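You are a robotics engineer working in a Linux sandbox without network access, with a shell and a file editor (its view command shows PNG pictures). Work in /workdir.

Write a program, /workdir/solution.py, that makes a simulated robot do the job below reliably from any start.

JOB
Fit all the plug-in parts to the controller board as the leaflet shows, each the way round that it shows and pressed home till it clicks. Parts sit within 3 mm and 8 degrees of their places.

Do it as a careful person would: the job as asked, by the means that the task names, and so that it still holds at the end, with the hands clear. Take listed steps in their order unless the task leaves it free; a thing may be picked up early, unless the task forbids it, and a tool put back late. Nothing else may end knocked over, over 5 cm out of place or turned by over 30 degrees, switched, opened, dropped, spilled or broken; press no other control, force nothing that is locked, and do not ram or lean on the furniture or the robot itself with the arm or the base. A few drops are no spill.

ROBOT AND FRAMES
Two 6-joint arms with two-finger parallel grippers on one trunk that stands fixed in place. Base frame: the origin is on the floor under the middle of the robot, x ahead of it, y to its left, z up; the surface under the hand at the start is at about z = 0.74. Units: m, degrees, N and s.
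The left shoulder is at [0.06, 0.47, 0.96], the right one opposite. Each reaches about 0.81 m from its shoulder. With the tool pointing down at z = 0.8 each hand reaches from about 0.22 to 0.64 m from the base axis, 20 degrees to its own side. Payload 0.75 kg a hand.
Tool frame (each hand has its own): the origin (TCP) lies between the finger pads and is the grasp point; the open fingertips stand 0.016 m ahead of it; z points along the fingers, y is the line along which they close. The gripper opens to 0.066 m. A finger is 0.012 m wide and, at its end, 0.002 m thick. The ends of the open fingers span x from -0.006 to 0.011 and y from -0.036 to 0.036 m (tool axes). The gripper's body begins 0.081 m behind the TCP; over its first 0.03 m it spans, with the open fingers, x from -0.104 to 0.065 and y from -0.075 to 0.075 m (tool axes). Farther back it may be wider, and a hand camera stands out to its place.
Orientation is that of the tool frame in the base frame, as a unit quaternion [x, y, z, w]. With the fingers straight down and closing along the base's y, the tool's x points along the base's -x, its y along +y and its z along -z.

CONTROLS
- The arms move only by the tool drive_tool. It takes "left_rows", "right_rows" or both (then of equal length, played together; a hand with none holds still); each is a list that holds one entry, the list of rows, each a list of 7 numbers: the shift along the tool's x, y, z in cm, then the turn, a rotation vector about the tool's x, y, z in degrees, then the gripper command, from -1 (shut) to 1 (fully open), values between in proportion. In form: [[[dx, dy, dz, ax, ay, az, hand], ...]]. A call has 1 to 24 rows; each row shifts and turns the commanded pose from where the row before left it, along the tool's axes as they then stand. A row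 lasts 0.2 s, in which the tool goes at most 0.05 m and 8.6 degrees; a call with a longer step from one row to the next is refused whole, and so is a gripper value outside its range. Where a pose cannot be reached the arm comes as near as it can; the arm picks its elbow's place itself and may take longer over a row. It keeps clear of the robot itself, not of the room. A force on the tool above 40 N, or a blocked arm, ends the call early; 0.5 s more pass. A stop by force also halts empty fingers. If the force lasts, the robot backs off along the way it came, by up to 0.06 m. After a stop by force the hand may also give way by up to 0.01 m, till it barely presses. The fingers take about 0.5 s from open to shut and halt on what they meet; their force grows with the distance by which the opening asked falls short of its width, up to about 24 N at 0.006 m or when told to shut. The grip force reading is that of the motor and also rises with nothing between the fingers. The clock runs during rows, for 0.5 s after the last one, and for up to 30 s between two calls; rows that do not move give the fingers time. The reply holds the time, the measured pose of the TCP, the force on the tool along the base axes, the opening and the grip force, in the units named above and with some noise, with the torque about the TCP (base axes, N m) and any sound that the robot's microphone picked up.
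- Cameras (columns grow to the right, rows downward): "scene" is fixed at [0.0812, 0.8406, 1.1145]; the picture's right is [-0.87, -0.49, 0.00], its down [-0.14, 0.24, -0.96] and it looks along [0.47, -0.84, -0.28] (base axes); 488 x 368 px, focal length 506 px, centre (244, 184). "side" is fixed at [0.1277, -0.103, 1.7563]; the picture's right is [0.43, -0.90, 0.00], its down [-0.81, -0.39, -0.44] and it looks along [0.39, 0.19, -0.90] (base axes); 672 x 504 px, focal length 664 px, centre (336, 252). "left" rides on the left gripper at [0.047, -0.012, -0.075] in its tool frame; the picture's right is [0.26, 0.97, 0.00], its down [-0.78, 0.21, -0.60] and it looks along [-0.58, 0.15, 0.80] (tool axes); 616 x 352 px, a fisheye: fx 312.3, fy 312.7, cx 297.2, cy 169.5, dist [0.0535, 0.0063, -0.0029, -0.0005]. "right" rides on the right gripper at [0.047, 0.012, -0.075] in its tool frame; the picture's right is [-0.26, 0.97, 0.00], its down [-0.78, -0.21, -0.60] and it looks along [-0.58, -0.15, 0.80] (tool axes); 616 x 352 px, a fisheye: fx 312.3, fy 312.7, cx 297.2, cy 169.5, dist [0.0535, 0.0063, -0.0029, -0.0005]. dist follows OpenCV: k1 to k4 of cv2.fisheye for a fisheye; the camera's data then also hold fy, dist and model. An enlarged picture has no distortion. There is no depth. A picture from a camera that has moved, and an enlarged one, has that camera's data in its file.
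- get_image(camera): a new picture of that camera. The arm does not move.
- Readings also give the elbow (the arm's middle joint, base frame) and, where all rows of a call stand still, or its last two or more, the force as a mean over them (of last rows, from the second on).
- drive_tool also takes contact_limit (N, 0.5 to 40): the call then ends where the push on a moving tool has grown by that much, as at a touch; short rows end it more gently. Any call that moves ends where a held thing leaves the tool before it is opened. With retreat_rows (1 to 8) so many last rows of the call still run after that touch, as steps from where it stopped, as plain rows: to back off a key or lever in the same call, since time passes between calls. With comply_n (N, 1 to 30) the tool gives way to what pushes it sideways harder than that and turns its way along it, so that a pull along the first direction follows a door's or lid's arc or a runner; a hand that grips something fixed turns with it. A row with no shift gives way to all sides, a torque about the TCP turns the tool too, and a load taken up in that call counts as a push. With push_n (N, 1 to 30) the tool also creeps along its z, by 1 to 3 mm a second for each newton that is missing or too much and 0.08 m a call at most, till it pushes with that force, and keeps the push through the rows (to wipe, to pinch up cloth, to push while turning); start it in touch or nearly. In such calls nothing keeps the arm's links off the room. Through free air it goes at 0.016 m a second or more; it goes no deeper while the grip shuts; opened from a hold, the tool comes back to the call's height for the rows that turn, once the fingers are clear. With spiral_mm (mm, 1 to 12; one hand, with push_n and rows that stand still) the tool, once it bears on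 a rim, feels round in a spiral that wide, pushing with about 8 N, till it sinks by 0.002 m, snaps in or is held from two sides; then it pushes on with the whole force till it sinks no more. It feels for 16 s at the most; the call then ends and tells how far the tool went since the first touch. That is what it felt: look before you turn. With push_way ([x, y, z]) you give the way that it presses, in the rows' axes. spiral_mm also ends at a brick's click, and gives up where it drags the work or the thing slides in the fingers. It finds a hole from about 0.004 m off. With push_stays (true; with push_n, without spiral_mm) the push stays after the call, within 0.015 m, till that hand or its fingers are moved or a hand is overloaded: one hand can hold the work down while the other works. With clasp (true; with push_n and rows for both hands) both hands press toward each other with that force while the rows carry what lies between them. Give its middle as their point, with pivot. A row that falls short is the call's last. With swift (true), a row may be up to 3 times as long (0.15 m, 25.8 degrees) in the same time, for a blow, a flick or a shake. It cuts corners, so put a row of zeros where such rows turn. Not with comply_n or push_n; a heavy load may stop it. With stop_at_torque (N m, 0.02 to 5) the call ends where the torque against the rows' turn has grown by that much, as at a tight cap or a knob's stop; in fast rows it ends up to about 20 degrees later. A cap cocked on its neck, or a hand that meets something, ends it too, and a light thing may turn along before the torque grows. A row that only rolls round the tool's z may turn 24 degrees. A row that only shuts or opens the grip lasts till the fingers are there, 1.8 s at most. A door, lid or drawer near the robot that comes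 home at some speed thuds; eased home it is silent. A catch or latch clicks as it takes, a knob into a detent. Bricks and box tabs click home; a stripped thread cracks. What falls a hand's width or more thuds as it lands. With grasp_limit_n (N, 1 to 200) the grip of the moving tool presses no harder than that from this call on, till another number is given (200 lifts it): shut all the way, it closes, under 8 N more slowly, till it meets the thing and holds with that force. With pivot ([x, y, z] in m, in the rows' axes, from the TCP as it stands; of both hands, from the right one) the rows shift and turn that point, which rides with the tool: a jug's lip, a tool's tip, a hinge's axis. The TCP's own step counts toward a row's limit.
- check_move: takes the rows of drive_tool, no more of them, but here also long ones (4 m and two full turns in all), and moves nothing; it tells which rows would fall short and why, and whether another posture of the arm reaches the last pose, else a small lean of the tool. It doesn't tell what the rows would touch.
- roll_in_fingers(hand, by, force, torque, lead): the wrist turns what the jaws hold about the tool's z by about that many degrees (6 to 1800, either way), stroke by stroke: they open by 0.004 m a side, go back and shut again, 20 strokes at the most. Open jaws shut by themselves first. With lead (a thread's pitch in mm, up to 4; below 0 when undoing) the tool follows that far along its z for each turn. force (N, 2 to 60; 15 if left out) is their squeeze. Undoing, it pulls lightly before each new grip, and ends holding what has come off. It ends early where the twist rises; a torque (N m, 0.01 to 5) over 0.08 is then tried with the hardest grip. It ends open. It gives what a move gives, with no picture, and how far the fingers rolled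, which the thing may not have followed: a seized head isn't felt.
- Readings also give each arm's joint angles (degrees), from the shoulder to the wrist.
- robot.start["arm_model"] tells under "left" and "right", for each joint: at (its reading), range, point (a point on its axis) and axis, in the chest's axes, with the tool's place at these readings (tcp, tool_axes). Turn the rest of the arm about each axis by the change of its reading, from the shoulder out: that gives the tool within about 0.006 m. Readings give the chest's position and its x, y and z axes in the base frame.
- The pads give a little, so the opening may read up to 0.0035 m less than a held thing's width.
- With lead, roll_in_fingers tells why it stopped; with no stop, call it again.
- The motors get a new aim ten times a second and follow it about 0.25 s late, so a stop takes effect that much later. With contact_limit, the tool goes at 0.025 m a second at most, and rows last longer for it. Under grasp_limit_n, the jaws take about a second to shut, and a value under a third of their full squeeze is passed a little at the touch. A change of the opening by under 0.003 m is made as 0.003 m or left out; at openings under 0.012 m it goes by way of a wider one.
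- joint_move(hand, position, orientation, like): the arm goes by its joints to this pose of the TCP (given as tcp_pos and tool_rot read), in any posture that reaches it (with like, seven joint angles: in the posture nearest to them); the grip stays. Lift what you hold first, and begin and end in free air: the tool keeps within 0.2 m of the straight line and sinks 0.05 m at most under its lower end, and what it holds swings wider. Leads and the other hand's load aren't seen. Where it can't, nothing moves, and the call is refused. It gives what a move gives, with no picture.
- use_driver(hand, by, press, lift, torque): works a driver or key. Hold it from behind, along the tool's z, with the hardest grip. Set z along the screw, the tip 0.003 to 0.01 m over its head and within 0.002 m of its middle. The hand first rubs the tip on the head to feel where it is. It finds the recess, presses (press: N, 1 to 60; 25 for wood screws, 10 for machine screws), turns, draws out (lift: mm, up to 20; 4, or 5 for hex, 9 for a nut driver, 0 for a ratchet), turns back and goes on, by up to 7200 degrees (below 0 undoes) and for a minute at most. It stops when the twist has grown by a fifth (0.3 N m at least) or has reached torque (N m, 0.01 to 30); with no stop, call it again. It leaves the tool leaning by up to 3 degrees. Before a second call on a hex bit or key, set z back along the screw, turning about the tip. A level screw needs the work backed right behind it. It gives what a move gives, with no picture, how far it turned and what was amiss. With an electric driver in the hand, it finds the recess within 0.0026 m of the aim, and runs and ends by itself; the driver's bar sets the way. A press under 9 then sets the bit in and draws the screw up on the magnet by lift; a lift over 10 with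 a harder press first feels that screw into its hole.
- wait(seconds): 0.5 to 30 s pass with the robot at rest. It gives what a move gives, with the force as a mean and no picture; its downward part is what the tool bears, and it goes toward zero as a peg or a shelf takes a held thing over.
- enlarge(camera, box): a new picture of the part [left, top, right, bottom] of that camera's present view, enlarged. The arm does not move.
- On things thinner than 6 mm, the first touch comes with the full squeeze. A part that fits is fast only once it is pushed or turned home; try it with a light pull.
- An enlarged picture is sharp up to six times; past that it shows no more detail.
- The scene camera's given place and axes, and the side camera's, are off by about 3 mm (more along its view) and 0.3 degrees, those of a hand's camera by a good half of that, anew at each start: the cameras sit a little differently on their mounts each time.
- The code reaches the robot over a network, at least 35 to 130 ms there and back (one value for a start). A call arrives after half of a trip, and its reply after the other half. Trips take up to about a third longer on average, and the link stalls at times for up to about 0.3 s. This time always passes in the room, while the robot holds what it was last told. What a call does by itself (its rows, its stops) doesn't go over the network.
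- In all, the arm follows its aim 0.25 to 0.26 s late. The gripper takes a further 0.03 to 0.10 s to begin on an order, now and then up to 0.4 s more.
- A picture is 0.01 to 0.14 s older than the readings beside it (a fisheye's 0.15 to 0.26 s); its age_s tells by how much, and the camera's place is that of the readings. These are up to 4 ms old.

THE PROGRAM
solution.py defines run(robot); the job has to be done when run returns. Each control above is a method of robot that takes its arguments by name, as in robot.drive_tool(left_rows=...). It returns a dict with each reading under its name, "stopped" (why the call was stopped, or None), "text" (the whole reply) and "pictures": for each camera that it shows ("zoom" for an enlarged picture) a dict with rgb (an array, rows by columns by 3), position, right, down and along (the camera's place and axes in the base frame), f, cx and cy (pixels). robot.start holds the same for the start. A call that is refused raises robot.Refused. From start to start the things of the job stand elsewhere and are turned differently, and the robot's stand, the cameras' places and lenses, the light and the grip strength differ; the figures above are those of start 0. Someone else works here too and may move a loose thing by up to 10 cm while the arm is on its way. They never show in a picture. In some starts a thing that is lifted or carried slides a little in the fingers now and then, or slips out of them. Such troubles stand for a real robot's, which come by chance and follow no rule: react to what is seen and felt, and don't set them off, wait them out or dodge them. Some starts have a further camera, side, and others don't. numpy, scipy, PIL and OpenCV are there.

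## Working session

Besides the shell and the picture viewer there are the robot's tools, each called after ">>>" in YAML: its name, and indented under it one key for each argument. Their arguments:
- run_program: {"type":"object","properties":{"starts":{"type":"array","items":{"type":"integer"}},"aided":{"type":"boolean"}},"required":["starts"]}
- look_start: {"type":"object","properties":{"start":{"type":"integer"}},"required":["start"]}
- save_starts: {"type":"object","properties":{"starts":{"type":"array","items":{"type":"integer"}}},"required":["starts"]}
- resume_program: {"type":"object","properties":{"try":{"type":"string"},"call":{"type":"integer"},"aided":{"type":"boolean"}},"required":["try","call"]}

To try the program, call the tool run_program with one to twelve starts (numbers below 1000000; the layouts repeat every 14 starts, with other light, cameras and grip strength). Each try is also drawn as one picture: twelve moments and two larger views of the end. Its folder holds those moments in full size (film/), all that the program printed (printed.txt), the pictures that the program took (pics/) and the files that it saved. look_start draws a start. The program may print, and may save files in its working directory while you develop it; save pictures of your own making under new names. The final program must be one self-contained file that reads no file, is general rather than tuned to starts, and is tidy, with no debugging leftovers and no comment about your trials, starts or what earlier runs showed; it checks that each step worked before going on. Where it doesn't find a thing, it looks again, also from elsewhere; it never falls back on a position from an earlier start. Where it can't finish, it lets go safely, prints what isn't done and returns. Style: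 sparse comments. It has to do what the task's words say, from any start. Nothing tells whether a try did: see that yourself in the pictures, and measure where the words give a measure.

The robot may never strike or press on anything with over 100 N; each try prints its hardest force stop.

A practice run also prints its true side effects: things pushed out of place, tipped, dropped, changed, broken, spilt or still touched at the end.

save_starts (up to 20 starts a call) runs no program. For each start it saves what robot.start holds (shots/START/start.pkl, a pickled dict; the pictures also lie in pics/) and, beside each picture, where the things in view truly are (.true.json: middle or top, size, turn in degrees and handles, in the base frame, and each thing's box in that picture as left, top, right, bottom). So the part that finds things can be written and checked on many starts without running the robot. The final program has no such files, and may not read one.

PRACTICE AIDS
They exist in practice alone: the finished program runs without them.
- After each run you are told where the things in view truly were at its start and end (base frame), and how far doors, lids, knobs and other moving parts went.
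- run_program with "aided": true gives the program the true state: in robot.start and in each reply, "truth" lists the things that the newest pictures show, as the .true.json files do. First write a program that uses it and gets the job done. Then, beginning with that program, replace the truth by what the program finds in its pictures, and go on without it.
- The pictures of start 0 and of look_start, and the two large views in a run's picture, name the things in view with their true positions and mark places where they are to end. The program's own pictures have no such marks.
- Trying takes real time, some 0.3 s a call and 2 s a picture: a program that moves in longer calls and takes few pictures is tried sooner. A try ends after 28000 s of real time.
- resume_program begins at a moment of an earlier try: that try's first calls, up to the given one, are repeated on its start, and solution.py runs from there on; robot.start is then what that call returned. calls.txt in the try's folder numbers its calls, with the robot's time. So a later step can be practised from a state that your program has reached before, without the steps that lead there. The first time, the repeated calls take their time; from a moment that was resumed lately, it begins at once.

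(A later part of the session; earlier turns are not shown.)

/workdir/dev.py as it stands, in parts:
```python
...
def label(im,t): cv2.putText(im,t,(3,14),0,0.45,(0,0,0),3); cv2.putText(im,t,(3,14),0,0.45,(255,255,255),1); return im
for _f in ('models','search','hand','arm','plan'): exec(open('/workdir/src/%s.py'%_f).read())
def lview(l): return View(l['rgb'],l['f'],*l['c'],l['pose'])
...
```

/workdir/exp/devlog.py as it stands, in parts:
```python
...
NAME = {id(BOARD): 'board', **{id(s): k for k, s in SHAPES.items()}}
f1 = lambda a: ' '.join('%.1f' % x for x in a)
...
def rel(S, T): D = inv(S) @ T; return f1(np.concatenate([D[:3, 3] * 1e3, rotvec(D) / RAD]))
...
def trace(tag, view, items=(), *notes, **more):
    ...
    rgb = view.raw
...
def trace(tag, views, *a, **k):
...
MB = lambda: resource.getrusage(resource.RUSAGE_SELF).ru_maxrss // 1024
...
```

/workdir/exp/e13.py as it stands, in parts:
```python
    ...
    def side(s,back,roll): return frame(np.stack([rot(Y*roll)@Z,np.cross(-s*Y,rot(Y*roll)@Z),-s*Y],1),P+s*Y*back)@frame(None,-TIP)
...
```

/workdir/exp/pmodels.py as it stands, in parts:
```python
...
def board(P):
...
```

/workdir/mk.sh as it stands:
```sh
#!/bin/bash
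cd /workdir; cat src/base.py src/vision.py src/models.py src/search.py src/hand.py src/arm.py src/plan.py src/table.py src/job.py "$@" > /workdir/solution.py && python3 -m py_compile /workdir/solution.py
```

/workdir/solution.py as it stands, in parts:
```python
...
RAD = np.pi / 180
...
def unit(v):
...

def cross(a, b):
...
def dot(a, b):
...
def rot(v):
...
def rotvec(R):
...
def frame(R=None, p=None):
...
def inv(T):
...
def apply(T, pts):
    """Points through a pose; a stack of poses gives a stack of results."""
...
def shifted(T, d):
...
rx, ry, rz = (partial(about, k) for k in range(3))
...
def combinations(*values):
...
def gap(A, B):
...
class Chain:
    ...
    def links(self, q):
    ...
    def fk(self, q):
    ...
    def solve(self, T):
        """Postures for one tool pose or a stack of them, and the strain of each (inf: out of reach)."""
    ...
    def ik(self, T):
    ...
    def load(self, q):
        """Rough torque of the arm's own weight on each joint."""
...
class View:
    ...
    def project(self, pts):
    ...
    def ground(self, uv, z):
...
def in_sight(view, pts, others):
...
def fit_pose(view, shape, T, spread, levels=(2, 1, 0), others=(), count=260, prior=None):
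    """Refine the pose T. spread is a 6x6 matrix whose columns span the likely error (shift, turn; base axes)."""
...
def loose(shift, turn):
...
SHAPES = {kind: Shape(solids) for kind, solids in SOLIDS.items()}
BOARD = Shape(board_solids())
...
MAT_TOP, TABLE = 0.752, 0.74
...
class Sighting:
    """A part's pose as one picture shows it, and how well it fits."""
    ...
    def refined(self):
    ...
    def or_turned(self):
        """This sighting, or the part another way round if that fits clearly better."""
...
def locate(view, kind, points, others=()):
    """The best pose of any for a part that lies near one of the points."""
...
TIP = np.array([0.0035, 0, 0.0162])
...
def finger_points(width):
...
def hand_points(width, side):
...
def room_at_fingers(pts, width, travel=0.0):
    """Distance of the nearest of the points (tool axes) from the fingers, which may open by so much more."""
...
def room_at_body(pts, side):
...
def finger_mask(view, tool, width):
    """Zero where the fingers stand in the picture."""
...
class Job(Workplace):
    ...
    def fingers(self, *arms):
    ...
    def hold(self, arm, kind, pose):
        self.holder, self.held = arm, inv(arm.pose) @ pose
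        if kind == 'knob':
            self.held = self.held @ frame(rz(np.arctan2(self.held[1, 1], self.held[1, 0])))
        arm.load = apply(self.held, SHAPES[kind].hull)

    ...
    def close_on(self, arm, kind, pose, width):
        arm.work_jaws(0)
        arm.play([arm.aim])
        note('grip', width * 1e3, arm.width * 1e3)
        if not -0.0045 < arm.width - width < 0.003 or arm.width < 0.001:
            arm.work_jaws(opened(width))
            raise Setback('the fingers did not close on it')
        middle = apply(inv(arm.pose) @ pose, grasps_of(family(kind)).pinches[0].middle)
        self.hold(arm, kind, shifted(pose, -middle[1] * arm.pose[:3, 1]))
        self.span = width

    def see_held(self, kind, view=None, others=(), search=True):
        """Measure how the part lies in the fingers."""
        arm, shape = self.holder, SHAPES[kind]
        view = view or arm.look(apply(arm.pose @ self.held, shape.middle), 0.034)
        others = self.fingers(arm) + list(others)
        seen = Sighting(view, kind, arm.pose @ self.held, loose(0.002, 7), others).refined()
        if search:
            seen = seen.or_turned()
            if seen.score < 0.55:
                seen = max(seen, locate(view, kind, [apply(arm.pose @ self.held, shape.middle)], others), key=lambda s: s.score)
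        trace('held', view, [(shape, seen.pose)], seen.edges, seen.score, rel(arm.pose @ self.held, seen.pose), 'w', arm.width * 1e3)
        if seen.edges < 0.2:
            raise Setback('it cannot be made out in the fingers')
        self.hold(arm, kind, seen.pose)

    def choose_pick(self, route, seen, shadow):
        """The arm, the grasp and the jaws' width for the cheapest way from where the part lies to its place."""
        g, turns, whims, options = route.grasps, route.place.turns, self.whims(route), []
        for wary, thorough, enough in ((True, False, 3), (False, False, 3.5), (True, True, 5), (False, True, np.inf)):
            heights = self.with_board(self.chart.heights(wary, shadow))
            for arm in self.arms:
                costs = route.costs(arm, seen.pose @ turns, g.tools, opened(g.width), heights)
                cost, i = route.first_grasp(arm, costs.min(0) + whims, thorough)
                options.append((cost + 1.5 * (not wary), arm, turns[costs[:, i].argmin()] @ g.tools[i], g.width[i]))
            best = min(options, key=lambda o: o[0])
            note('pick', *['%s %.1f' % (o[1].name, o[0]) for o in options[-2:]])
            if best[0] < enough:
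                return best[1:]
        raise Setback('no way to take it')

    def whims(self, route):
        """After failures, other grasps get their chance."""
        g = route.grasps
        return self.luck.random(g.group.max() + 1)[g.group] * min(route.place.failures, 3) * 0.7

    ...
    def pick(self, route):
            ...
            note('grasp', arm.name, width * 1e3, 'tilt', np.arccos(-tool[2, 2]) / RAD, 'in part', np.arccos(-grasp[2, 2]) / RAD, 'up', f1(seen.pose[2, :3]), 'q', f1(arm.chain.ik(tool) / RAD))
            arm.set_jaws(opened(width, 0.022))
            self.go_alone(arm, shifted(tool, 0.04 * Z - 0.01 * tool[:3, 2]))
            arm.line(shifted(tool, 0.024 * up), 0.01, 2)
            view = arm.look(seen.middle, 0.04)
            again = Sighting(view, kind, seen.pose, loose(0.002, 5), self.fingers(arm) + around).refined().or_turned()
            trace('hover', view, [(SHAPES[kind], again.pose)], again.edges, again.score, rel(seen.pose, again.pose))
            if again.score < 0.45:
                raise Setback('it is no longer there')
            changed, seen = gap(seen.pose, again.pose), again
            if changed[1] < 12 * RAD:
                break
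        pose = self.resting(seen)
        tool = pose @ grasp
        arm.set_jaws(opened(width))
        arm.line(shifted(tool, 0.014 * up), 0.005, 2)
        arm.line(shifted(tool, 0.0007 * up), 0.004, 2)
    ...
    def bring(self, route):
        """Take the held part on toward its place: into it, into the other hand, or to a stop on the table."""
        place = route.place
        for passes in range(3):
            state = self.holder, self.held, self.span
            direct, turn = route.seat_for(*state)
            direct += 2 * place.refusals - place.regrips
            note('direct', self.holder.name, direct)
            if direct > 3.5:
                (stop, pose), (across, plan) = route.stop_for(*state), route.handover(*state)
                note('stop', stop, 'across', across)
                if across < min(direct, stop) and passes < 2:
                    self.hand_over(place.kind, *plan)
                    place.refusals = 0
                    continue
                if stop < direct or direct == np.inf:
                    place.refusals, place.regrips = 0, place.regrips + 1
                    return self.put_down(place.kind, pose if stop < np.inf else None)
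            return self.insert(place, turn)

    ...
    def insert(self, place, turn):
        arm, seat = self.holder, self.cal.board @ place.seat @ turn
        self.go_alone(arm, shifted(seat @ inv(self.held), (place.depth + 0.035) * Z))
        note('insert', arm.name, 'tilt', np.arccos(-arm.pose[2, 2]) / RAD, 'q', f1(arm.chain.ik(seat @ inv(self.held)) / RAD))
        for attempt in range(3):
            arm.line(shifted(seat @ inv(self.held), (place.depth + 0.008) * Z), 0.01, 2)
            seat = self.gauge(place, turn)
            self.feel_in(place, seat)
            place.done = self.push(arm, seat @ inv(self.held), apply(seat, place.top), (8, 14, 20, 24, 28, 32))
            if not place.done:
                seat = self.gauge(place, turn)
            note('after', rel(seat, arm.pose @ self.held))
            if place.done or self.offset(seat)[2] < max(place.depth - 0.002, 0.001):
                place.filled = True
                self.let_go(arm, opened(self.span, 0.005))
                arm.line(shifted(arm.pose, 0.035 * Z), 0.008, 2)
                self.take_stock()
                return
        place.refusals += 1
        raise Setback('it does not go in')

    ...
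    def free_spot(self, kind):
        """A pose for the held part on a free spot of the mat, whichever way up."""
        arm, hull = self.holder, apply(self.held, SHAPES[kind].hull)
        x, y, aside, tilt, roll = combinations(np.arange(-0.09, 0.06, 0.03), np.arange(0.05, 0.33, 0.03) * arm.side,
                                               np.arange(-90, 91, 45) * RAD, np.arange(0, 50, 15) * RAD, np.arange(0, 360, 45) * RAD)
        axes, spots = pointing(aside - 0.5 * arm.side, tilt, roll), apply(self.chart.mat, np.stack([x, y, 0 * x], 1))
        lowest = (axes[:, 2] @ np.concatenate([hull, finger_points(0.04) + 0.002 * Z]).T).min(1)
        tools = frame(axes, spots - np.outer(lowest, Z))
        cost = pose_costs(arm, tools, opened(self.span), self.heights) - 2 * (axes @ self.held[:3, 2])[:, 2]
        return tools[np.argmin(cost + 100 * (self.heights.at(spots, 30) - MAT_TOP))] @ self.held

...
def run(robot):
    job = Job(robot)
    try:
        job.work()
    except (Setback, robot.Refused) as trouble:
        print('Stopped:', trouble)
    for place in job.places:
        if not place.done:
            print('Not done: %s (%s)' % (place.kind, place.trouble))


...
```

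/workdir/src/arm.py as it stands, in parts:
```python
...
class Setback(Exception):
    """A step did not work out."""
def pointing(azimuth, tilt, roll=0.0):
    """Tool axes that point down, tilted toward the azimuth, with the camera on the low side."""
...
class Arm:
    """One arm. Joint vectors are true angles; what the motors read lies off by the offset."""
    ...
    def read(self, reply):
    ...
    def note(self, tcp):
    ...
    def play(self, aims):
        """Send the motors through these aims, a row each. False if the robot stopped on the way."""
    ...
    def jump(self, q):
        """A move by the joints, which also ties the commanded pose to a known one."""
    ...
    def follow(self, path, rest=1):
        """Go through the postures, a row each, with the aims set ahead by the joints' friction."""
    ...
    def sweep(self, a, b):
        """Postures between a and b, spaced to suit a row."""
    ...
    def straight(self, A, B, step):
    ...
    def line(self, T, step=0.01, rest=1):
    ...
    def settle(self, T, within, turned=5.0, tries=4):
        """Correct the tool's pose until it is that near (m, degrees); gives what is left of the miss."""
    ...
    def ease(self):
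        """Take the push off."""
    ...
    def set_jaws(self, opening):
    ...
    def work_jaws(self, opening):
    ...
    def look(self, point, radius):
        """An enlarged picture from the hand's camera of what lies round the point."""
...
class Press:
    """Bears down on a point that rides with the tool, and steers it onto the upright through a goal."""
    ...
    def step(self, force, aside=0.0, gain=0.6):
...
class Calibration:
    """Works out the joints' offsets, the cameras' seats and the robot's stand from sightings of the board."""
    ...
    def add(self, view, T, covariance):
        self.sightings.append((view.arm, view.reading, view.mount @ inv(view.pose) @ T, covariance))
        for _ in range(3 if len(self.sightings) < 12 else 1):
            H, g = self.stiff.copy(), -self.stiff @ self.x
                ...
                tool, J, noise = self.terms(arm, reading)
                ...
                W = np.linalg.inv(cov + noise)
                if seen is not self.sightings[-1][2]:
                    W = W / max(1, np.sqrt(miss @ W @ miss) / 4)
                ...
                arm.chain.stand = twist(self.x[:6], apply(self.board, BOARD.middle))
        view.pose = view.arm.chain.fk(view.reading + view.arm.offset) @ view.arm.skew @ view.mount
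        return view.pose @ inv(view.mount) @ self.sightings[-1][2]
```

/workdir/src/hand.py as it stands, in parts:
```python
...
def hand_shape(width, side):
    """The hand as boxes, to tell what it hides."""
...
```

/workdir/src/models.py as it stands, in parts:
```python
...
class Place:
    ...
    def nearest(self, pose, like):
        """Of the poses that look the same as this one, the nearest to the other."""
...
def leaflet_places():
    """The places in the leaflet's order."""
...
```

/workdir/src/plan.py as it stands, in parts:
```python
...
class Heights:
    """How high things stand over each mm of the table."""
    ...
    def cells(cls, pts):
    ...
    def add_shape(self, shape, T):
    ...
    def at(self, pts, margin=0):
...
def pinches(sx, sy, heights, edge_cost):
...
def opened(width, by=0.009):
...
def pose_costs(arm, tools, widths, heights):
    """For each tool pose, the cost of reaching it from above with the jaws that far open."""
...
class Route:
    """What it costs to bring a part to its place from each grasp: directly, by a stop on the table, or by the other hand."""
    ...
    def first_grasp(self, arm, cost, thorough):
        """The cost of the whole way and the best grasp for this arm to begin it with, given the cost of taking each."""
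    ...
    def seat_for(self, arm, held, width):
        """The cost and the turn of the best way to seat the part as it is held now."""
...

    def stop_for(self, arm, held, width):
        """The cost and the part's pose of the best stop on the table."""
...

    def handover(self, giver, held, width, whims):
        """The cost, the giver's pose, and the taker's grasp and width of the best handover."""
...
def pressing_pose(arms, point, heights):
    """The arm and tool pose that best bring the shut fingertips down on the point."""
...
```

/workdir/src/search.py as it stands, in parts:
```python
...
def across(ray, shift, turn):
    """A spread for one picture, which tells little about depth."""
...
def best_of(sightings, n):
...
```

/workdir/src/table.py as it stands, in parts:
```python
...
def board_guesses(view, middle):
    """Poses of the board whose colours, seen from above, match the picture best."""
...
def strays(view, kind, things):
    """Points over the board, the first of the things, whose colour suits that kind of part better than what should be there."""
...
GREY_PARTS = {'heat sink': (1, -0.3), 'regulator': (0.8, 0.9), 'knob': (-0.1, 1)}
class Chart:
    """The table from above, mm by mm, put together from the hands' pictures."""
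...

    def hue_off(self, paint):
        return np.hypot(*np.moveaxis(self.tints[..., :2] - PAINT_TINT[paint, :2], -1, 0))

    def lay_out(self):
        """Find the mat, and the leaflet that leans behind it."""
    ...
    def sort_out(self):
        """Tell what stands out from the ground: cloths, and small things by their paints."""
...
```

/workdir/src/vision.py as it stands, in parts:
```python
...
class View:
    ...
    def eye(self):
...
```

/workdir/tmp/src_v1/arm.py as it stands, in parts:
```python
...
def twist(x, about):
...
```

```bash
cd /workdir && cat > src/work.py <<'E'


# ---------------------------------------------------------------- getting about and looking

class Missing(Setback):
    """A part is nowhere to be seen."""


def lookalikes(kind, places):
    """Other parts, not yet fitted, of much the same colour."""
    kinds = {p.kind for p in places if not p.filled} - {kind}
    return [k for k in sorted(kinds) if SHAPES[k].paint[0] == SHAPES[kind].paint[0] or {k, kind} <= set(GREY_PARTS) or
            {k, kind} == {'purple driver', 'blue driver'}]


def least_distance(a, b):
    return np.sqrt(np.maximum(dot(a, a)[..., None] + dot(b, b) - 2 * a @ b.T, 0).min((-1, -2)))


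class Workplace:
    def __init__(self, robot):
        self.arms = [Arm(robot, 'left'), Arm(robot, 'right')]
        self.places = leaflet_places()
        self.cal = self.chart = None
        self.heights = Heights(np.full(Heights.CELLS, 0.81, np.float32))
        self.mistaken, self.hints = [], []

    def other(self, arm):
        return self.arms[arm is self.arms[0]]

    def nearer_arm(self, point):
        return min(self.arms, key=lambda arm: np.linalg.norm(point - arm.chain.shoulder))

    def seat(self, place):
        return self.cal.board @ place.seat

    def fixtures(self, but=None):
        """The board and the parts on it."""
        return [(BOARD, self.cal.board)] + [(SHAPES[p.kind], self.seat(p)) for p in self.places if p.filled and p is not but]

    def hands(self):
        return [(hand_shape(arm.width + 0.0005, arm.side), arm.pose) for arm in self.arms]

    def with_board(self, heights):
        for shape, T in self.fixtures():
            heights.add_shape(shape, T)
        return heights

    def room_at(self, arm, postures):
        """For each posture, how far the hand and the forearm stay from the things and from the other arm."""
        other = self.other(arm)
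        (elbows, wrists, tools), (elbow, wrist, tool) = arm.chain.links(np.array(postures)), other.chain.links(other.q)
        pts = apply(tools, np.concatenate([hand_points(arm.widest, arm.side), arm.load]))
        near, forearms = apply(inv(tool), pts), np.linspace(elbows, wrists, 8, axis=1)
        limb, hand = np.linspace(elbow, wrist, 8), apply(tool, hand_points(other.width, other.side))
        return np.min([self.heights.room(pts, 8), room_at_fingers(near, other.width) - 0.01, room_at_body(near, other.side) - 0.01,
                       least_distance(pts, limb) - 0.06, least_distance(forearms, hand) - 0.06, least_distance(forearms, limb) - 0.11], 0)

    def travel(self, arm, goal):
        """Through free air to a posture, by the first of several ways that has room."""
        lift = np.eye(6)[1] * RAD
        ways = [[], [arm.q - 6 * lift], [goal - 6 * lift]] + [[arm.q - k * lift, goal - k * lift] for k in (5, 10, 18)]
        ways.append([arm.q - 10 * lift, arm.home, goal - 10 * lift])
        ways.append([arm.home, np.r_[arm.home[:3], goal[3:]], goal - np.eye(6)[0] * (goal[0] - arm.home[0]) / 3])
        tried = []
        for via in ways:
            path = [q for a, b in pairwise([arm.q, *via, goal]) for q in arm.sweep(a, b)]
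            room = self.room_at(arm, [q for a, b in pairwise([arm.q] + path) for q in (a, (a + b) / 2)] + [goal])
            steps = np.arange(len(room))
            needed = np.minimum(np.minimum(room[0] + 0.003 * steps, room[-1] + 0.003 * steps[::-1]) - 0.002, 0.025)
            tried.append((np.min(room - needed), path))
            if tried[-1][0] >= 0:
                break
        note('TIGHT', arm.name, max(t[0] for t in tried) * 1e3) if max(t[0] for t in tried) < -0.003 else None
        arm.follow(max(tried, key=lambda t: t[0])[1], 2)
        off, turned = gap(arm.pose, arm.chain.fk(goal))
        if off > 0.009 or turned > 2.5 * RAD:
            note('RESYNC', arm.name, off * 1e3, turned / RAD, f1(goal / RAD))
            arm.jump(goal)

    def park(self, arm):
        if np.abs(arm.q - arm.home).max() > 8 * RAD:
            self.travel(arm, arm.home)

    def go_alone(self, arm, T):
        self.park(self.other(arm))
        self.travel(arm, arm.chain.ik(T))

    def take_viewpoint(self, arm, point, distance, ray_cost):
        """Bring the camera to about that distance from the point, on a line of sight that costs little."""
        way = point - arm.chain.shoulder
        angles = range(-80, 81, 20), range(-20, 61, 10), range(-160, 161, 40), (20, 29, 38)
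        aside, tilt, roll, off, far = combinations(*(np.array(a) * RAD for a in angles), distance * np.array([1, 1.2, 1.5, 2]))
        axes, rays = pointing(np.arctan2(way[1], way[0]) + aside, tilt, roll), np.stack([-np.sin(off), 0 * off, np.cos(off)], 1)
        q, cost = arm.chain.solve(frame(axes, point) @ frame(None, -arm.eye * [1, 0, 1] - far[:, None] * rays))
        cost += 4 * np.log(far / distance) + (off / RAD - 29) ** 2 / 500 + 0.15 * np.abs(q - arm.q).max(1) + (tilt / RAD / 90) ** 2
        cost += ray_cost(dot(axes, rays[:, None]))
        arm.set_jaws(0.066)
        order = np.argsort(cost)[:min(np.isfinite(cost).sum(), 1500)]
        for k in range(0, len(order), 60):
            roomy = order[k:k + 60][self.room_at(arm, q[order[k:k + 60]]) > 0.015]
            if len(roomy):
                note('view', arm.name, 'far', far[roomy[0]], 'cost', cost[roomy[0]], 'ray', f1(axes[roomy[0]] @ rays[roomy[0]])) if distance == 0.15 else None
                return self.travel(arm, q[roomy[0]])
        raise Setback('no view of that spot')

    def look_at(self, point, distance, radius, slope=25, turn=0):
        """A picture of the point from about that distance, slope and side."""
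        arm = self.nearer_arm(point)
        way = point - arm.chain.shoulder
        wanted = pointing(np.arctan2(way[1], way[0]) + turn * RAD, slope * RAD)[:, 2]
        self.park(self.other(arm))
        self.take_viewpoint(arm, point, distance, lambda rays: (np.arccos(np.clip(rays @ wanted, -1, 1)) / (20 * RAD)) ** 2)
        return self.look_past_fingers(arm, point, radius)

    @staticmethod
    def look_past_fingers(arm, point, radius):
        view = arm.look(point, radius)
        view.seen = finger_mask(view, arm.pose, arm.width)
        return view

    def look_aslant(self, point, turn):
        return [self.look_at(point, 0.16, 0.05, 35, turn + side) for side in (-50, 50)]

    def find_board(self):
        for x, y in ((0.52, 0), (0.5, 0.2), (0.5, -0.2), (0.38, 0), (0.62, 0)):
            point = np.array([x, y, MAT_TOP])
            view = self.look_at(point, 0.36, 0.2)
            T, quality, _, _ = max((fit_pose([view], BOARD, T, loose(0.015, 5), (3, 2, 2, 1, 1, 0), count=500)
                                    for T in board_guesses(view, point)), key=lambda fit: fit[1])
            trace('board', view, [(BOARD, T)], quality)
            if quality > 0.3:
                centre = apply(T, BOARD.middle)
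                self.cal = Calibration(self.arms, frame(rz(np.arctan2(T[1, 0], T[0, 0])), [*centre[:2], MAT_TOP]))
                return
        raise Setback('the board was not found')

    def register(self, view, others=()):
        """Tie the picture to the board that it shows, which also improves the arm's calibration. False if it shows too little."""
        fresh = sum(s[0] is view.arm for s in self.cal.sightings) < 4
        T, quality, length, covariance = fit_pose([view], BOARD, self.cal.board, 3 * self.cal.spread(view),
                                                  (4, 4, 3, 3, 2, 2, 1, 1, 0) if fresh else (3, 2, 1, 1, 0), others, 600)
        note('sight', view.arm.name, quality, int(length), rel(self.cal.board, T))
        if quality < 0.33:
            return False
        self.cal.add(view, T, covariance)
        view.pose = self.cal.board @ inv(T) @ view.pose
        return True

    def calibrate(self, arm):
        middle = apply(self.cal.board, BOARD.middle)
        way = (middle - arm.chain.shoulder) * [1, 1, 0]
        good = 0
        for aside, tilt, roll, back in ((0, 10, 0, 11), (35, 35, -60, 9), (0, 15, -70, 9), (0, 25, -140, 9), (0, 40, 0, 10), (-35, 35, 60, 9),
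                                        (0, 15, 70, 9), (0, 25, 140, 9), (-50, 20, 0, 12), (50, 20, 0, 12), (0, 25, 30, 14), (0, 25, -30, 14)):
            tools = frame(pointing(np.arctan2(way[1], way[0]) + aside * RAD, tilt * RAD, roll * RAD),
                          middle - np.outer(np.arange(8) * 0.015, unit(way))) @ frame(None, [0.03, 0, -back / 100])
            self.go_alone(arm, tools[np.argmin(arm.chain.solve(tools)[1] + 0.3 * np.arange(8))])
            good += self.register(self.look_past_fingers(arm, apply(arm.pose @ arm.mount, [0, -0.015, 0.2]), 0.1))
            if good == 8:
                return
        raise Setback('the %s camera does not see the board well' % arm.name)

    def scan(self, point, anew=True, slope=10, turn=0):
        view = self.look_at(point, 0.27, 0.15, slope, turn)
        trace('survey', view, point=point, board=self.cal.board)
        self.chart.add(view, point, 0.2, anew)

    def survey(self, turn=0):
        """Chart all of the table that the arms can reach."""
        self.chart.merit[:], self.mistaken = 0, []
        for k, y in enumerate(np.linspace(0.42, -0.38, 6)):
            for x in (0.32, 0.49, 0.66)[::1 if k % 2 else -1]:
                self.scan(np.array([x, y, MAT_TOP]), False, 25 if turn else 10, turn)

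    def take_stock(self):
        self.chart.sort_out()
        self.heights = self.with_board(self.chart.heights(True))

    def get_bearings(self):
        for arm in self.arms:
            arm.jump(arm.home)
        self.find_board()
        for arm in self.arms[::-1]:
            self.calibrate(arm)
        self.chart = Chart(self.cal.board)
        self.survey()
        self.chart.lay_out()
        self.take_stock()

    def search_board(self, kind, turn=0):
        """Note where on the board such a part may have come to lie."""
        found = []
        for x in (-0.055, 0.055):
            view = self.look_at(apply(self.cal.board, [x, 0, 0.025]), 0.22, 0.11, 10, turn)
            self.register(view, self.fixtures()[1:])
            found += strays(view, kind, self.fixtures())
            trace('strays', view, [], kind, *['%.2f %s' % (s, f1(apply(inv(self.cal.board), p) * 1e3)) for s, p in found], fixtures=[(NAME.get(id(s)), T) for s, T in self.fixtures()])
        for _, point in sorted(found, key=lambda f: -f[0])[:4]:
            if all(np.linalg.norm(point - hint) > 0.015 for hint in self.hints):
                self.hints.append(point)

    def identify(self, views, kind, point, others):
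        """A sighting, if the pictures show a part of that kind near the point rather than anything else."""
        floor = self.chart.ground_at(point) if point[2] < MAT_TOP + 0.02 else self.heights.at(point, 8)
        seen = locate(views, kind, point, floor, others)
        rivals = lookalikes(kind, self.places) if 0.4 < seen.score < 0.85 else []
        rival = max((locate(views, k, point, floor, others).evidence for k in rivals), default=0)
        trace('part', views, [(SHAPES[kind], seen.pose)], kind, seen.edges, seen.score, int(seen.evidence), int(rival), point=point, floor=floor)
        if rival > seen.evidence:
            self.mistaken.append((kind, point))
        elif seen.score > 0.62 or seen.score > 0.44 and seen.evidence > 70:
            return seen
        return None

    def inspect(self, kind, point, turn, hinted):
        """Look closely at what lies at the point, from three sides."""
        top = self.look_at(point, 0.14, 0.06, 10, turn)
        self.chart.add(top, point, 0.09, True)
        self.take_stock()
        near = [p for _, p in self.chart.spots(kind) if np.linalg.norm(p - point) < (0.012 if hinted else 0.03)]
        if near:
            point = top.ground(top.project(np.r_[near[0][:2], MAT_TOP]), near[0][2])
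        elif not hinted:
            trace('gone', top, [], kind)
            return None
        return self.identify(self.look_aslant(point, turn) + [top], kind, point, self.fixtures() + [(self.chart.slab, self.chart.mat)])

    def doubts(self, kind, point):
        return sum(k == kind and np.linalg.norm(point - p) < 0.018 for k, p in self.mistaken)

    def find(self, kind):
        """A sighting of a loose part of that kind; where it is not, look around, and then everywhere anew."""
        for turn in (0, 70, -70, None):
            for _ in range(10):
                spots = [(signs * 0.5 ** n, p) for signs, p in self.chart.spots(kind) if (n := self.doubts(kind, p)) < 2]
                hinted = bool(self.hints)
                if not hinted and not spots:
                    break
                point = self.hints.pop(0) if hinted else max(spots, key=lambda s: s[0])[1]
                note('spot', kind, f1(point * 1e3), hinted, *['%.2f' % s for s, _ in spots[:6]])
                seen = self.inspect(kind, point, (turn or 0) + 30 * self.doubts(kind, point), hinted)
                if seen:
                    self.hints = []
                    return seen
                self.mistaken.append((kind, point))
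                self.scan(point)
                self.take_stock()
            if turn is not None:
                self.survey(turn + 35)
                self.take_stock()
                self.search_board(kind, turn)
        raise Missing('it was not found')
E
cat > src/job.py <<'E'


# ---------------------------------------------------------------- the job

class Job(Workplace):
    def __init__(self, robot):
        super().__init__(robot)
        self.place = self.route = None
        self.holder = self.held = self.span = None
        self.strikes, self.luck = 0, np.random.default_rng(0)

    @property
    def shape(self):
        return SHAPES[self.place.kind]

    @property
    def part(self):
        return self.holder.pose @ self.held

    def tool_for(self, pose, rise=0.0):
        return shifted(pose @ inv(self.held), rise * Z)

    def hold(self, arm, pose):
        if self.place.kind == 'knob':
            pose = self.place.nearest(pose, arm.pose @ frame(rz(np.pi / 2)) @ frame(rot(cross(Z, inv(arm.pose)[:3, :3] @ pose[:3, 2]) * 0)))
        self.holder, self.held = arm, inv(arm.pose) @ pose
        arm.load = apply(self.held, self.shape.hull)

    def let_go(self, arm, opening):
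        arm.work_jaws(opening)
        arm.load = arm.load[:0]
        if arm is self.holder:
            self.holder = None

    def close_on(self, arm, pose, width):
        arm.work_jaws(0)
        arm.play([arm.aim])
        note('grip', width * 1e3, arm.width * 1e3)
        if not -0.0045 < arm.width - width < 0.003 or arm.width < 0.001:
            arm.work_jaws(opened(width))
            raise Setback('the fingers did not close on it')
        middle = apply(inv(arm.pose) @ pose, self.route.grasps.pinches[0].middle)
        self.hold(arm, shifted(pose, -middle[1] * arm.pose[:3, 1]))
        self.span, self.strikes = width, 0

    def see_held(self, views, others=()):
        """Measure how the part lies in the fingers; False if the pictures don't tell."""
        kind, tool, middle = self.place.kind, self.holder.pose, apply(self.part, self.shape.middle)
        others = self.hands() + list(others)
        spread = loose(0.003, 8) if len(views) > 1 else across(middle - views[0].eye, 0.003, 6)
        seen = Sighting(views, kind, self.part, spread, others).refined()
        if seen.score < 0.65:
            slid = [twist(np.r_[shift * tool[:3, 2], turn * RAD * tool[:3, 1]], apply(tool, TIP)) @ self.part
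                    for shift in (0, 0.004) for turn in (0, -15, 15, -32, 32)]
            seen = best_of([Sighting(views, kind, T, spread, others) for T in slid], 2)
        if len(views) > 1:
            if seen.score < 0.55:
                seen = max(seen, locate(views, kind, middle, middle[2], others), key=lambda s: s.evidence)
            seen = seen.or_turned(0.04)
        pose = self.place.nearest(seen.pose, self.part)
        trace('held', views, [(self.shape, pose)], seen.edges, seen.score, int(seen.evidence), rel(self.part, pose), 'w', self.holder.width * 1e3, prior=self.part, part=kind, hands=[(a.pose, a.width, a.side) for a in self.arms], board=self.cal.board)
        if seen.score > 0.4:
            self.hold(self.holder, pose)
        return seen.score > 0.4

    def glance(self):
        return self.see_held([self.holder.look(apply(self.part, self.shape.middle), 0.034)])

    def whims(self):
        """After failures, other grasps get their chance."""
        groups = self.route.grasps.group
        return self.luck.random(groups.max() + 1)[groups] * min(self.place.failures, 4) * 0.6

    def choose_pick(self, seen, shadow):
        """The arm, the grasp and the jaws' width for the cheapest way from where the part lies to its place."""
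        route, g, turns, whims, options = self.route, self.route.grasps, self.place.turns, self.whims(), []
        for wary, thorough, enough in ((True, False, 3), (False, False, 3.5), (True, True, 5), (False, True, np.inf)):
            heights = self.with_board(self.chart.heights(wary, shadow))
            if 'fuse' in seen.kind and seen.pose[2, 2] > 0.9 and seen.middle[2] < MAT_TOP + 0.02:
                heights.add_shape(SHAPES['stand'], shifted(seen.pose, -0.002 * Z))
            for arm in self.arms:
                costs = route.costs(arm, seen.pose @ turns, g.tools, opened(g.width), heights)
                cost, i = route.first_grasp(arm, costs.min(0) + whims, thorough)
                options.append((cost + 1.5 * (not wary), arm, turns[costs[:, i].argmin()] @ g.tools[i], g.width[i]))
            best = min(options, key=lambda o: o[0])
            note('pick', *['%s %.1f' % (o[1].name, o[0]) for o in options[-2:]])
            if best[0] < enough + 0.5 * self.place.failures:
                return best[1:]
        raise Setback('no way to take it')

    def pick(self, seen):
        shadow = self.chart.shadow(seen)
        arm, grasp, width = self.choose_pick(seen, shadow)
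        tool = seen.pose @ grasp
        up = unit(Z - tool[2, 1] * tool[:3, 1])
        note('grasp', arm.name, width * 1e3, 'tilt', np.arccos(-tool[2, 2]) / RAD, 'in part', np.arccos(-grasp[2, 2]) / RAD, 'up', f1(seen.pose[2, :3]), 'q', f1(arm.chain.ik(tool) / RAD))
        self.hints = [seen.middle]
        arm.set_jaws(opened(width, 0.022))
        self.go_alone(arm, shifted(tool, 0.04 * Z - 0.01 * tool[:3, 2]))
        arm.line(shifted(tool, 0.024 * up), 0.01, 2)
        view = arm.look(seen.middle, 0.04)
        again = Sighting([view], seen.kind, seen.pose, across(seen.middle - view.eye, 0.002, 0.15), self.hands() + seen.others).refined()
        trace('hover', view, [(self.shape, again.pose)], again.edges, again.score, rel(seen.pose, again.pose))
        if again.score < 0.55 * seen.score and self.place.failures % 3 < 2:
            raise Setback('it is no longer there')
        pose = again.pose if again.score > 0.55 * seen.score else seen.pose
        tool = pose @ grasp
        arm.set_jaws(opened(width))
        arm.line(shifted(tool, 0.014 * up), 0.005, 2)
        arm.line(shifted(tool, 0.0007 * up), 0.004, 2)
        miss = arm.settle(tool, 0.001)
        note('settled', miss * 1e3, rel(tool, arm.pose))
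        if miss > 0.003:
            raise Setback('the fingers did not get to it')
        self.close_on(arm, pose, width)
        arm.line(shifted(arm.pose, 0.045 * Z), 0.008, 2)
        if arm.pose[2, 3] < tool[2, 3] + 0.015 or not self.glance():
            arm.line(tool, 0.008, 2)
            self.let_go(arm, opened(width))
            raise Setback('it did not come up as it should')
        self.chart.merit[shadow], self.hints = 0, []
        self.take_stock()

    def hand_over(self, pose, grasp, width):
        giver, taker = self.holder, self.other(self.holder)
        self.go_alone(giver, pose)
        giver.settle(pose, 0.003, tries=1)
        expected = self.part
        taker.set_jaws(opened(width))
        self.travel(taker, taker.chain.ik(expected @ grasp @ frame(None, -0.06 * Z)))
        taker.line(expected @ grasp @ frame(None, -0.028 * Z), 0.01, 2)
        views = [arm.look(apply(expected, self.shape.middle), 0.04) for arm in (giver, taker)]
        if not self.see_held(views):
            raise Setback('it cannot be made out in the fingers')
        part, (off, turned) = self.part, gap(expected, self.part)
        if off > 0.006 or turned > 12 * RAD:
            taker.line(taker.pose @ frame(None, -0.04 * Z))
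            return
        middle = apply(part, self.shape.middle)
        again = Sighting(views[1:], self.place.kind, part, across(middle - views[1].eye, 0.001, 0.15), self.hands(), (1, 1, 0), 400)
        note('offer', again.score, rel(part, again.pose))
        part = again.pose if again.score > 0.5 else part
        taker.line(part @ grasp @ frame(None, -0.01 * Z), 0.005, 1)
        taker.line(part @ grasp, 0.004, 2)
        miss = taker.settle(part @ grasp, 0.001)
        note('settled', miss * 1e3, rel(part @ grasp, taker.pose))
        giver_opening = opened(self.span, 0.006)
        self.close_on(taker, part, width)
        self.let_go(giver, giver_opening)
        giver.line(giver.pose @ frame(None, -0.06 * Z), 0.008)
        self.park(giver)
        taker.play([taker.aim])
        self.glance()

    def bring(self):
        """Take the held part on toward its place: into it, into the other hand, or to a stop on the table."""
        route, place = self.route, self.place
        for passes in range(5):
            state = self.holder, self.held, self.span
            direct, turn = route.seat_for(*state)
            direct -= place.regrips
            note('direct', self.holder.name, direct)
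            if direct > 3.5:
                (stop, pose), (over, plan) = route.stop_for(*state), route.handover(*state, self.whims())
                note('stop', stop, 'across', over)
                if over < min(direct, stop) and passes < 3:
                    self.hand_over(*plan)
                    continue
                if stop < direct or direct == np.inf:
                    place.regrips += 1
                    return self.put_down(pose if stop < np.inf else None)
            if self.insert(self.seat(place) @ turn):
                return
        raise Setback('it does not lie well in the fingers')

    def post_watcher(self):
        """Bring the free hand's camera to where it sees the held part across the holder's line of sight."""
        point = apply(self.part, self.shape.middle)
        own, others = unit(point - apply(self.holder.pose, self.holder.eye)), self.fixtures()
        others = [(hand_shape(self.span, self.holder.side), self.holder.pose)] + others[:1] + \
            [(shape, T) for shape, T in others[1:] if np.linalg.norm(T[:3, 3] - point) < 0.07]
        pts = apply(self.part, self.shape.middle + np.stack(combinations(*np.outer(self.shape.size, [-0.5, 0, 0.5])), 1))

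        def ray_cost(rays):
            bins, index = np.unique(np.round(rays * 6), axis=0, return_inverse=True)
            hidden = np.array([1 - in_sight(point - 0.18 * unit(ray), pts, others).mean() for ray in bins])
            return 6 * hidden[index.ravel()] + 5 * (rays @ own) ** 2 + ((np.arcsin(-rays[:, 2]) / RAD - 40) / 25) ** 2

        self.take_viewpoint(self.other(self.holder), point, 0.15, ray_cost)

    def gauge(self):
        """Measure the held part against the board, with both cameras."""
        point = apply(self.part, self.shape.middle * [1, 1, 0]) - 0.004 * Z
        views = [arm.look(point, 0.047) for arm in (self.holder, self.other(self.holder))]
        for view in views:
            self.register(view, self.hands() + self.fixtures()[1:] + [(self.shape, self.part)])
        if not self.see_held(views, self.fixtures()):
            raise Setback('it cannot be made out in the fingers')

    def lie(self, pose):
        """How a part lies to its seat: its foot's distance from the seat's upright, its height, tilt and turn (degrees)."""
        T = inv(self.seat(self.place))
        T = self.place.nearest(T @ pose, np.eye(4))
        turn = rotvec(T) / RAD
        return np.hypot(*T[:2, 3]), T[2, 3], np.hypot(*turn[:2]), abs(turn[2])

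    def has_entered(self, pose):
        off, height, tilt, turn = self.lie(pose)
        return off < 0.0013 and height < max(self.place.depth - 0.0012, 0.0022) and tilt < 9 and turn < 5

    def drive_in(self, seat, aside):
        """Set the part on the socket's rim, drag it outward under a light push till it sinks, and push it home."""
        arm, depth = self.holder, self.place.depth
        outward = unit((seat[:3, 3] - arm.chain.shoulder) * (X + Y))
        above = shifted(self.tool_for(seat, depth + 0.004), aside - 0.0014 * outward)
        arm.line(above, 0.003)
        note('above', rel(above @ self.held, self.part))
        arm.settle(above, 0.002, 0.8, 2)
        note('above', rel(above @ self.held, self.part))
        press = Press(arm, self.part[:3, 3], seat[:3, 3])
        press.step(7, aside - 0.001 * outward, 0)
        for _ in range(9):
            if press.miss[2] < depth - 0.001 or press.miss[2] < depth + 0.0006 and np.linalg.norm(press.off(aside)) < 0.0003:
                break
            press.step(7, aside)
        for force in (11, 15, 19, 23, 27):
            if press.clicked or press.stopped or force > 15 and not self.has_entered(self.part):
                break
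            press.step(force, aside * (force < 15), 0.4)
        arm.ease()
        return press.clicked

    def insert(self, seat):
        """Put the held part into its socket and let go. False if it turns out to lie otherwise in the fingers than planned."""
        arm, place = self.holder, self.place
        self.go_alone(arm, self.tool_for(seat, place.depth + 0.04))
        note('insert', arm.name, 'tilt', np.arccos(-arm.pose[2, 2]) / RAD, 'q', f1(arm.chain.ik(seat @ inv(self.held)) / RAD))
        arm.line(self.tool_for(seat, place.depth + 0.013), 0.01, 2)
        self.post_watcher()
        for attempt in range(4):
            before = self.held
            self.gauge()
            off, turned = gap(before, self.held)
            if turned > 40 * RAD or not self.route.fits(arm, seat, self.held, self.span):
                arm.line(shifted(arm.pose, 0.03 * Z))
                return False
            if off < 0.004 and turned < 8 * RAD:
                place.clicked = self.drive_in(seat, self.luck.normal(0, 0.0003 * min(attempt + self.strikes, 2), 3) * (X + Y))
                if not place.clicked:
                    self.gauge()
                note('after', place.clicked, rel(seat, self.part))
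                if place.clicked or self.has_entered(self.part):
                    return self.release()
                arm.line(shifted(arm.pose, 0.008 * Z), 0.004, 0)
            arm.line(self.tool_for(seat, place.depth + 0.01), 0.005, 2)
        raise Setback('it does not go in')

    def release(self):
        arm, place = self.holder, self.place
        self.let_go(arm, opened(self.span, 0.005))
        place.filled, place.pokes = True, 0
        arm.line(shifted(arm.pose, 0.035 * Z), 0.008, 2)
        self.take_stock()
        if place.clicked:
            view = self.other(arm).look(apply(self.seat(place), self.shape.middle), 0.047)
            self.register(view, self.hands() + self.fixtures()[1:])
            place.done = self.sits(place, view)
        return True

    def sits(self, place, view):
        """Whether the picture shows the part at its seat."""
        seat = self.seat(place)
        seen = Sighting([view], place.kind, seat, across(seat[:3, 3] - view.eye, 0.001, 0.3), self.hands() + self.fixtures(place), (2, 1, 0), 300)
        trace('sits', view, [(SHAPES[place.kind], seen.pose)], seen.edges, seen.score, rel(seat, seen.pose))
        return seen.edges > 0.35 and gap(seat, seen.pose)[0] < 0.0013

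    def examine(self):
        """A sighting of the part that was left at the place, from three sides, if it is there."""
        place, seat = self.place, self.seat(self.place)
        point, others = apply(seat, self.shape.middle), self.fixtures(place)
        views = self.look_aslant(point, 30 * place.pokes) + [self.look_at(point, 0.14, 0.05, 10)]
        for view in views:
            self.register(view, self.fixtures()[1:])
        seen = best_of([Sighting(views, place.kind, shifted(seat, h * Z), loose(0.002, 6), others) for h in (0, 0.003, 0.006)], 2)
        trace('examine', views, [(self.shape, seen.pose)], seen.edges, seen.score, rel(seat, seen.pose))
        return seen if seen.score > 0.55 else self.identify(views, place.kind, point + 0.003 * Z, others)

    def poke(self, seen):
        """Press the part home with the shut fingertips."""
        top, home = apply(self.place.nearest(seen.pose, self.seat(self.place)), self.place.top), apply(self.seat(self.place), self.place.top)
        arm, tool = pressing_pose(self.arms, home, self.heights)
        note('poke', arm.name, 'tilt', np.arccos(-tool[2, 2]) / RAD, 'q', f1(arm.chain.ik(tool) / RAD))
        start = shifted(tool, top - home + 0.004 * Z)
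        arm.set_jaws(0)
        self.go_alone(arm, shifted(start, 0.03 * Z))
        arm.line(start, 0.008, 2)
        arm.settle(start, 0.001, tries=2)
        press = Press(arm, apply(arm.pose @ inv(tool), home), home)
        press.step(7, (top - home) * (X + Y), 0)
        for force in (10, 14, 18, 22, 26, 30, 33, 36, 50)[:8 + self.place.pokes]:
            if press.clicked or press.stopped or np.linalg.norm(press.off(0)) > 0.006:
                break
            press.step(force, gain=0.4)
        arm.ease()
        arm.line(shifted(arm.pose, 0.035 * Z), 0.01)
        self.place.clicked |= press.clicked
        self.place.pokes += 1

    def finish(self):
        """See to a part that was left at its place: press it home, or take it up again."""
        place, seen = self.place, self.examine()
        if seen:
            off, height, tilt, turn = self.lie(seen.pose)
            if (place.clicked or place.pokes > 1) and max(off, abs(height)) < 0.0008 + 0.0007 * place.clicked and max(tilt, turn) < 4:
                place.done = True
                return
            if self.has_entered(seen.pose) and place.pokes < 3:
                self.poke(seen)
                return
        place.filled = place.clicked = False
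        place.failures += 1
        place.trouble = 'it did not stay straight in its socket'
        self.take_stock()
        self.route = Route(self.arms, place, self.cal.board, self.heights)
        if seen:
            self.pick(seen)
        else:
            self.search_board(place.kind)

    def free_spot(self):
        """A pose for the held part on a free spot of the mat, whichever way up."""
        arm, hull = self.holder, apply(self.held, self.shape.hull)
        x, y, aside, tilt, roll = combinations(np.arange(-0.09, 0.06, 0.03), np.arange(0.05, 0.33, 0.03) * arm.side,
                                               np.arange(-90, 91, 45) * RAD, np.arange(0, 50, 15) * RAD, np.arange(0, 360, 45) * RAD)
        axes, spots = pointing(aside - 0.5 * arm.side, tilt, roll), apply(self.chart.mat, np.stack([x, y, 0 * x], 1))
        lowest = (axes[:, 2] @ np.concatenate([hull, finger_points(0.04) + 0.002 * Z]).T).min(1)
        tools = frame(axes, spots - np.outer(lowest, Z))
        cost = pose_costs(arm, tools, opened(self.span), self.heights) - 2 * (axes @ self.held[:3, 2])[:, 2]
        return tools[np.argmin(cost + 100 * (self.heights.at(spots, 30) - MAT_TOP))] @ self.held

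    def put_down(self, pose=None):
        arm, pose = self.holder, self.free_spot() if pose is None else pose
        self.go_alone(arm, self.tool_for(pose, 0.035))
        before = self.held
        if self.glance() and gap(before, self.held)[1] > 10 * RAD:
            pose = self.free_spot()
            self.go_alone(arm, self.tool_for(pose, 0.035))
        arm.line(self.tool_for(pose, 0.006), 0.008, 2)
        arm.line(self.tool_for(pose, -0.0015), 0.002, 2)
        note('down', rel(pose, self.part))
        arm.ease()
        self.hints = [apply(self.part, self.shape.middle)]
        self.let_go(arm, opened(self.span))
        arm.line(shifted(arm.pose, 0.04 * Z), 0.008)

    def recover(self):
        """After a setback: take the push off, get clear, and look for the part if it has left the fingers."""
        fell = None
        self.strikes += 1
        for arm in sorted(self.arms, key=lambda arm: arm is self.holder):
            arm.ease()
            if arm is self.holder and arm.width < 0.4 * self.span:
                fell = np.r_[self.part[:2, 3], MAT_TOP]
                self.let_go(arm, opened(self.span))
            if np.abs(arm.q - arm.home).max() > 8 * RAD:
                way = -arm.pose[:3, 2] if self.holder is self.other(arm) else Z
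                arm.play(arm.straight(arm.pose, shifted(arm.pose, 0.05 * way), 0.008))
        if fell is not None:
            note('FELL', f1(fell * 1e3))
            self.scan(fell)
            self.take_stock()
            if np.linalg.norm(fell - self.cal.board[:3, 3]) < 0.22:
                self.search_board(self.place.kind)

    def advance(self):
        if self.place.filled:
            return self.finish()
        self.route = Route(self.arms, self.place, self.cal.board, self.heights)
        if self.holder is None:
            self.pick(self.find(self.place.kind))
        if self.strikes > 1:
            return self.put_down()
        return self.bring()

    def fill(self, place):
        self.place, self.hints, shaken = place, [], False
        while not place.done and place.failures + place.regrips < 14:
            try:
                if shaken:
                    self.recover()
                shaken = False
                self.advance()
            except Setback as trouble:
                note('SETBACK', trouble)
                place.trouble, shaken = str(trouble), True
                place.failures += 14 if isinstance(trouble, Missing) else 1
        if shaken:
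            self.recover()
        if self.holder:
            self.put_down()

    def work(self):
        self.get_bearings()
        for place in self.places:
            note('=====', place.kind, 'cpu', time.process_time(), 'MB', MB())
            if place.under is None or place.under.done:
                self.fill(place)
        for arm in self.arms:
            self.park(arm)


def run(robot):
    job = Job(robot)
    try:
        job.work()
    except Setback as trouble:
        print('Stopped:', trouble)
    for place in job.places:
        if not place.done:
            print('Not done: %s (%s)' % (place.kind, place.trouble))
E
python3 - <<'E'
def sub(f,a,b,n=1):
    s=open(f).read(); assert s.count(a)>=1,(f,a); open(f,'w').write(s.replace(a,b) if n==0 else s.replace(a,b,n))
sub('src/job.py','''        if self.place.kind == 'knob':
            pose = self.place.nearest(pose, arm.pose @ frame(rz(np.pi / 2)) @ frame(rot(cross(Z, inv(arm.pose)[:3, :3] @ pose[:3, 2]) * 0)))
        self.holder, self.held = arm, inv(arm.pose) @ pose
''','''        self.holder, self.held = arm, inv(arm.pose) @ pose
''')
sub('src/arm.py','''            self.sightings[-1][2]''','''            self.sightings[-1][2]''') if False else None
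sub('src/arm.py','''        view.pose = view.arm.chain.fk(view.reading + view.arm.offset) @ view.arm.skew @ view.mount
        return view.pose @ inv(view.mount) @ self.sightings[-1][2]
''','')
sub('src/plan.py','''    def stop_for(self''','''    def fits(self, arm, seat, held, width):
        tool = shifted(seat, 0.5 * self.place.depth * Z) @ inv(held)
        return pose_costs(arm, tool[None], opened(width, 0.003), self.heights)[0] < np.inf

    def stop_for(self''')
sub('src/table.py','''    def hue_off(self''','''    def ground_at(self, point):
        return min(self.ground[Heights.cells(point)], MAT_TOP)

    def hue_off(self''')
sub('mk.sh','src/job.py','src/work.py src/job.py')
E
cat > exp/some.py <<'E'


ONLY = %s
def _work(self):
    self.get_bearings()
    for k, place in enumerate(self.places):
        if k in ONLY:
            note('=====', place.kind, 'cpu', time.process_time(), 'MB', MB())
            if place.under is None or place.under.done:
                self.fill(place)
    self.places = [p for k, p in enumerate(self.places) if k in ONLY]
    for arm in self.arms:
        self.park(arm)
Job.work = _work
E
cat > mks.sh <<'E'
#!/bin/bash
# mks.sh "[indexes]" [extra]: dev build that fits only these places
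cd /workdir; printf "$(cat exp/some.py)\n" "$1" > tmp/some.py; shift; ./mk.sh exp/devlog.py tmp/some.py "$@"
E
chmod +x mks.sh; ./mks.sh "[8,10,11,12,17]"; python3 -m pyflakes solution.py 2>&1 | head
```

```text
python3.13: No module named pyflakes
```

```bash
cd /workdir && cat > sub.py <<'E'
def sub(f,a,b,n=1):
    f='/workdir/src/%s.py'%f if '/' not in f and '.' not in f else f
    s=open(f).read(); assert s.count(a)>=1,(f,a); assert n==0 or s.count(a)==1,('many',f,a); open(f,'w').write(s.replace(a,b))
E
cat > lint.py <<'E'
import symtable,builtins,ast,sys
src=open('/workdir/solution.py').read(); t=symtable.symtable(src,'s','exec')
top={s.get_name() for s in t.get_symbols() if s.is_assigned() or s.is_imported() or s.is_namespace()}|set(dir(builtins))
used=set()
def walk(t):
    for s in t.get_symbols():
        if s.is_global() and s.is_referenced():
            used.add(s.get_name())
            if s.get_name() not in top: print('undefined',s.get_name(),'in',t.get_name())
        if t.get_type()=='function' and s.is_local() and not s.is_referenced() and not s.is_parameter() and s.get_name()!='_' and not s.is_cell() if hasattr(s,'is_cell') else False: print('unused local',s.get_name(),t.get_name())
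    for c in t.get_children(): walk(c)
walk(t)
tree=ast.parse(src); attrs={n.attr for n in ast.walk(tree) if isinstance(n,ast.Attribute) and isinstance(n.ctx,ast.Load)}; names={n.id for n in ast.walk(tree) if isinstance(n,ast.Name) and isinstance(n.ctx,ast.Load)}
print('unused:',sorted(n for n in top-set(dir(builtins))-names if n!='run'),[n.name for c in ast.walk(tree) if isinstance(c,ast.ClassDef) for n in c.body if isinstance(n,ast.FunctionDef) and n.name not in attrs and n.name[:2]!='__'],
  sorted({n.attr for n in ast.walk(tree) if isinstance(n,ast.Attribute) and isinstance(n.ctx,ast.Store)}-attrs))
E
python3 - <<'E'
from sub import sub
sub('job','''"""The arm, the grasp and the jaws' width for''','''"""The arm, the part's turn, the grasp and the jaws' width for''')
sub('job',"arm, turns[costs[:, i].argmin()] @ g.tools[i], g.width[i]))","arm, turns[costs[:, i].argmin()], g.tools[i], g.width[i]))")
sub('job','''        arm, grasp, width = self.choose_pick(seen, shadow)
''','''        arm, turn, grasp, width = self.choose_pick(seen, shadow)
        seen.pose = seen.pose @ turn
''')
sub('job',"pose = again.pose if again.score > 0.55 * seen.score else seen.pose","pose = self.place.nearest(again.pose, seen.pose) if again.score > 0.55 * seen.score else seen.pose")
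E
./mks.sh "[8,10,11,12,17]"; python3 lint.py
```

```text
unused: ['LOG', 'os', 'wrap'] [] []
```

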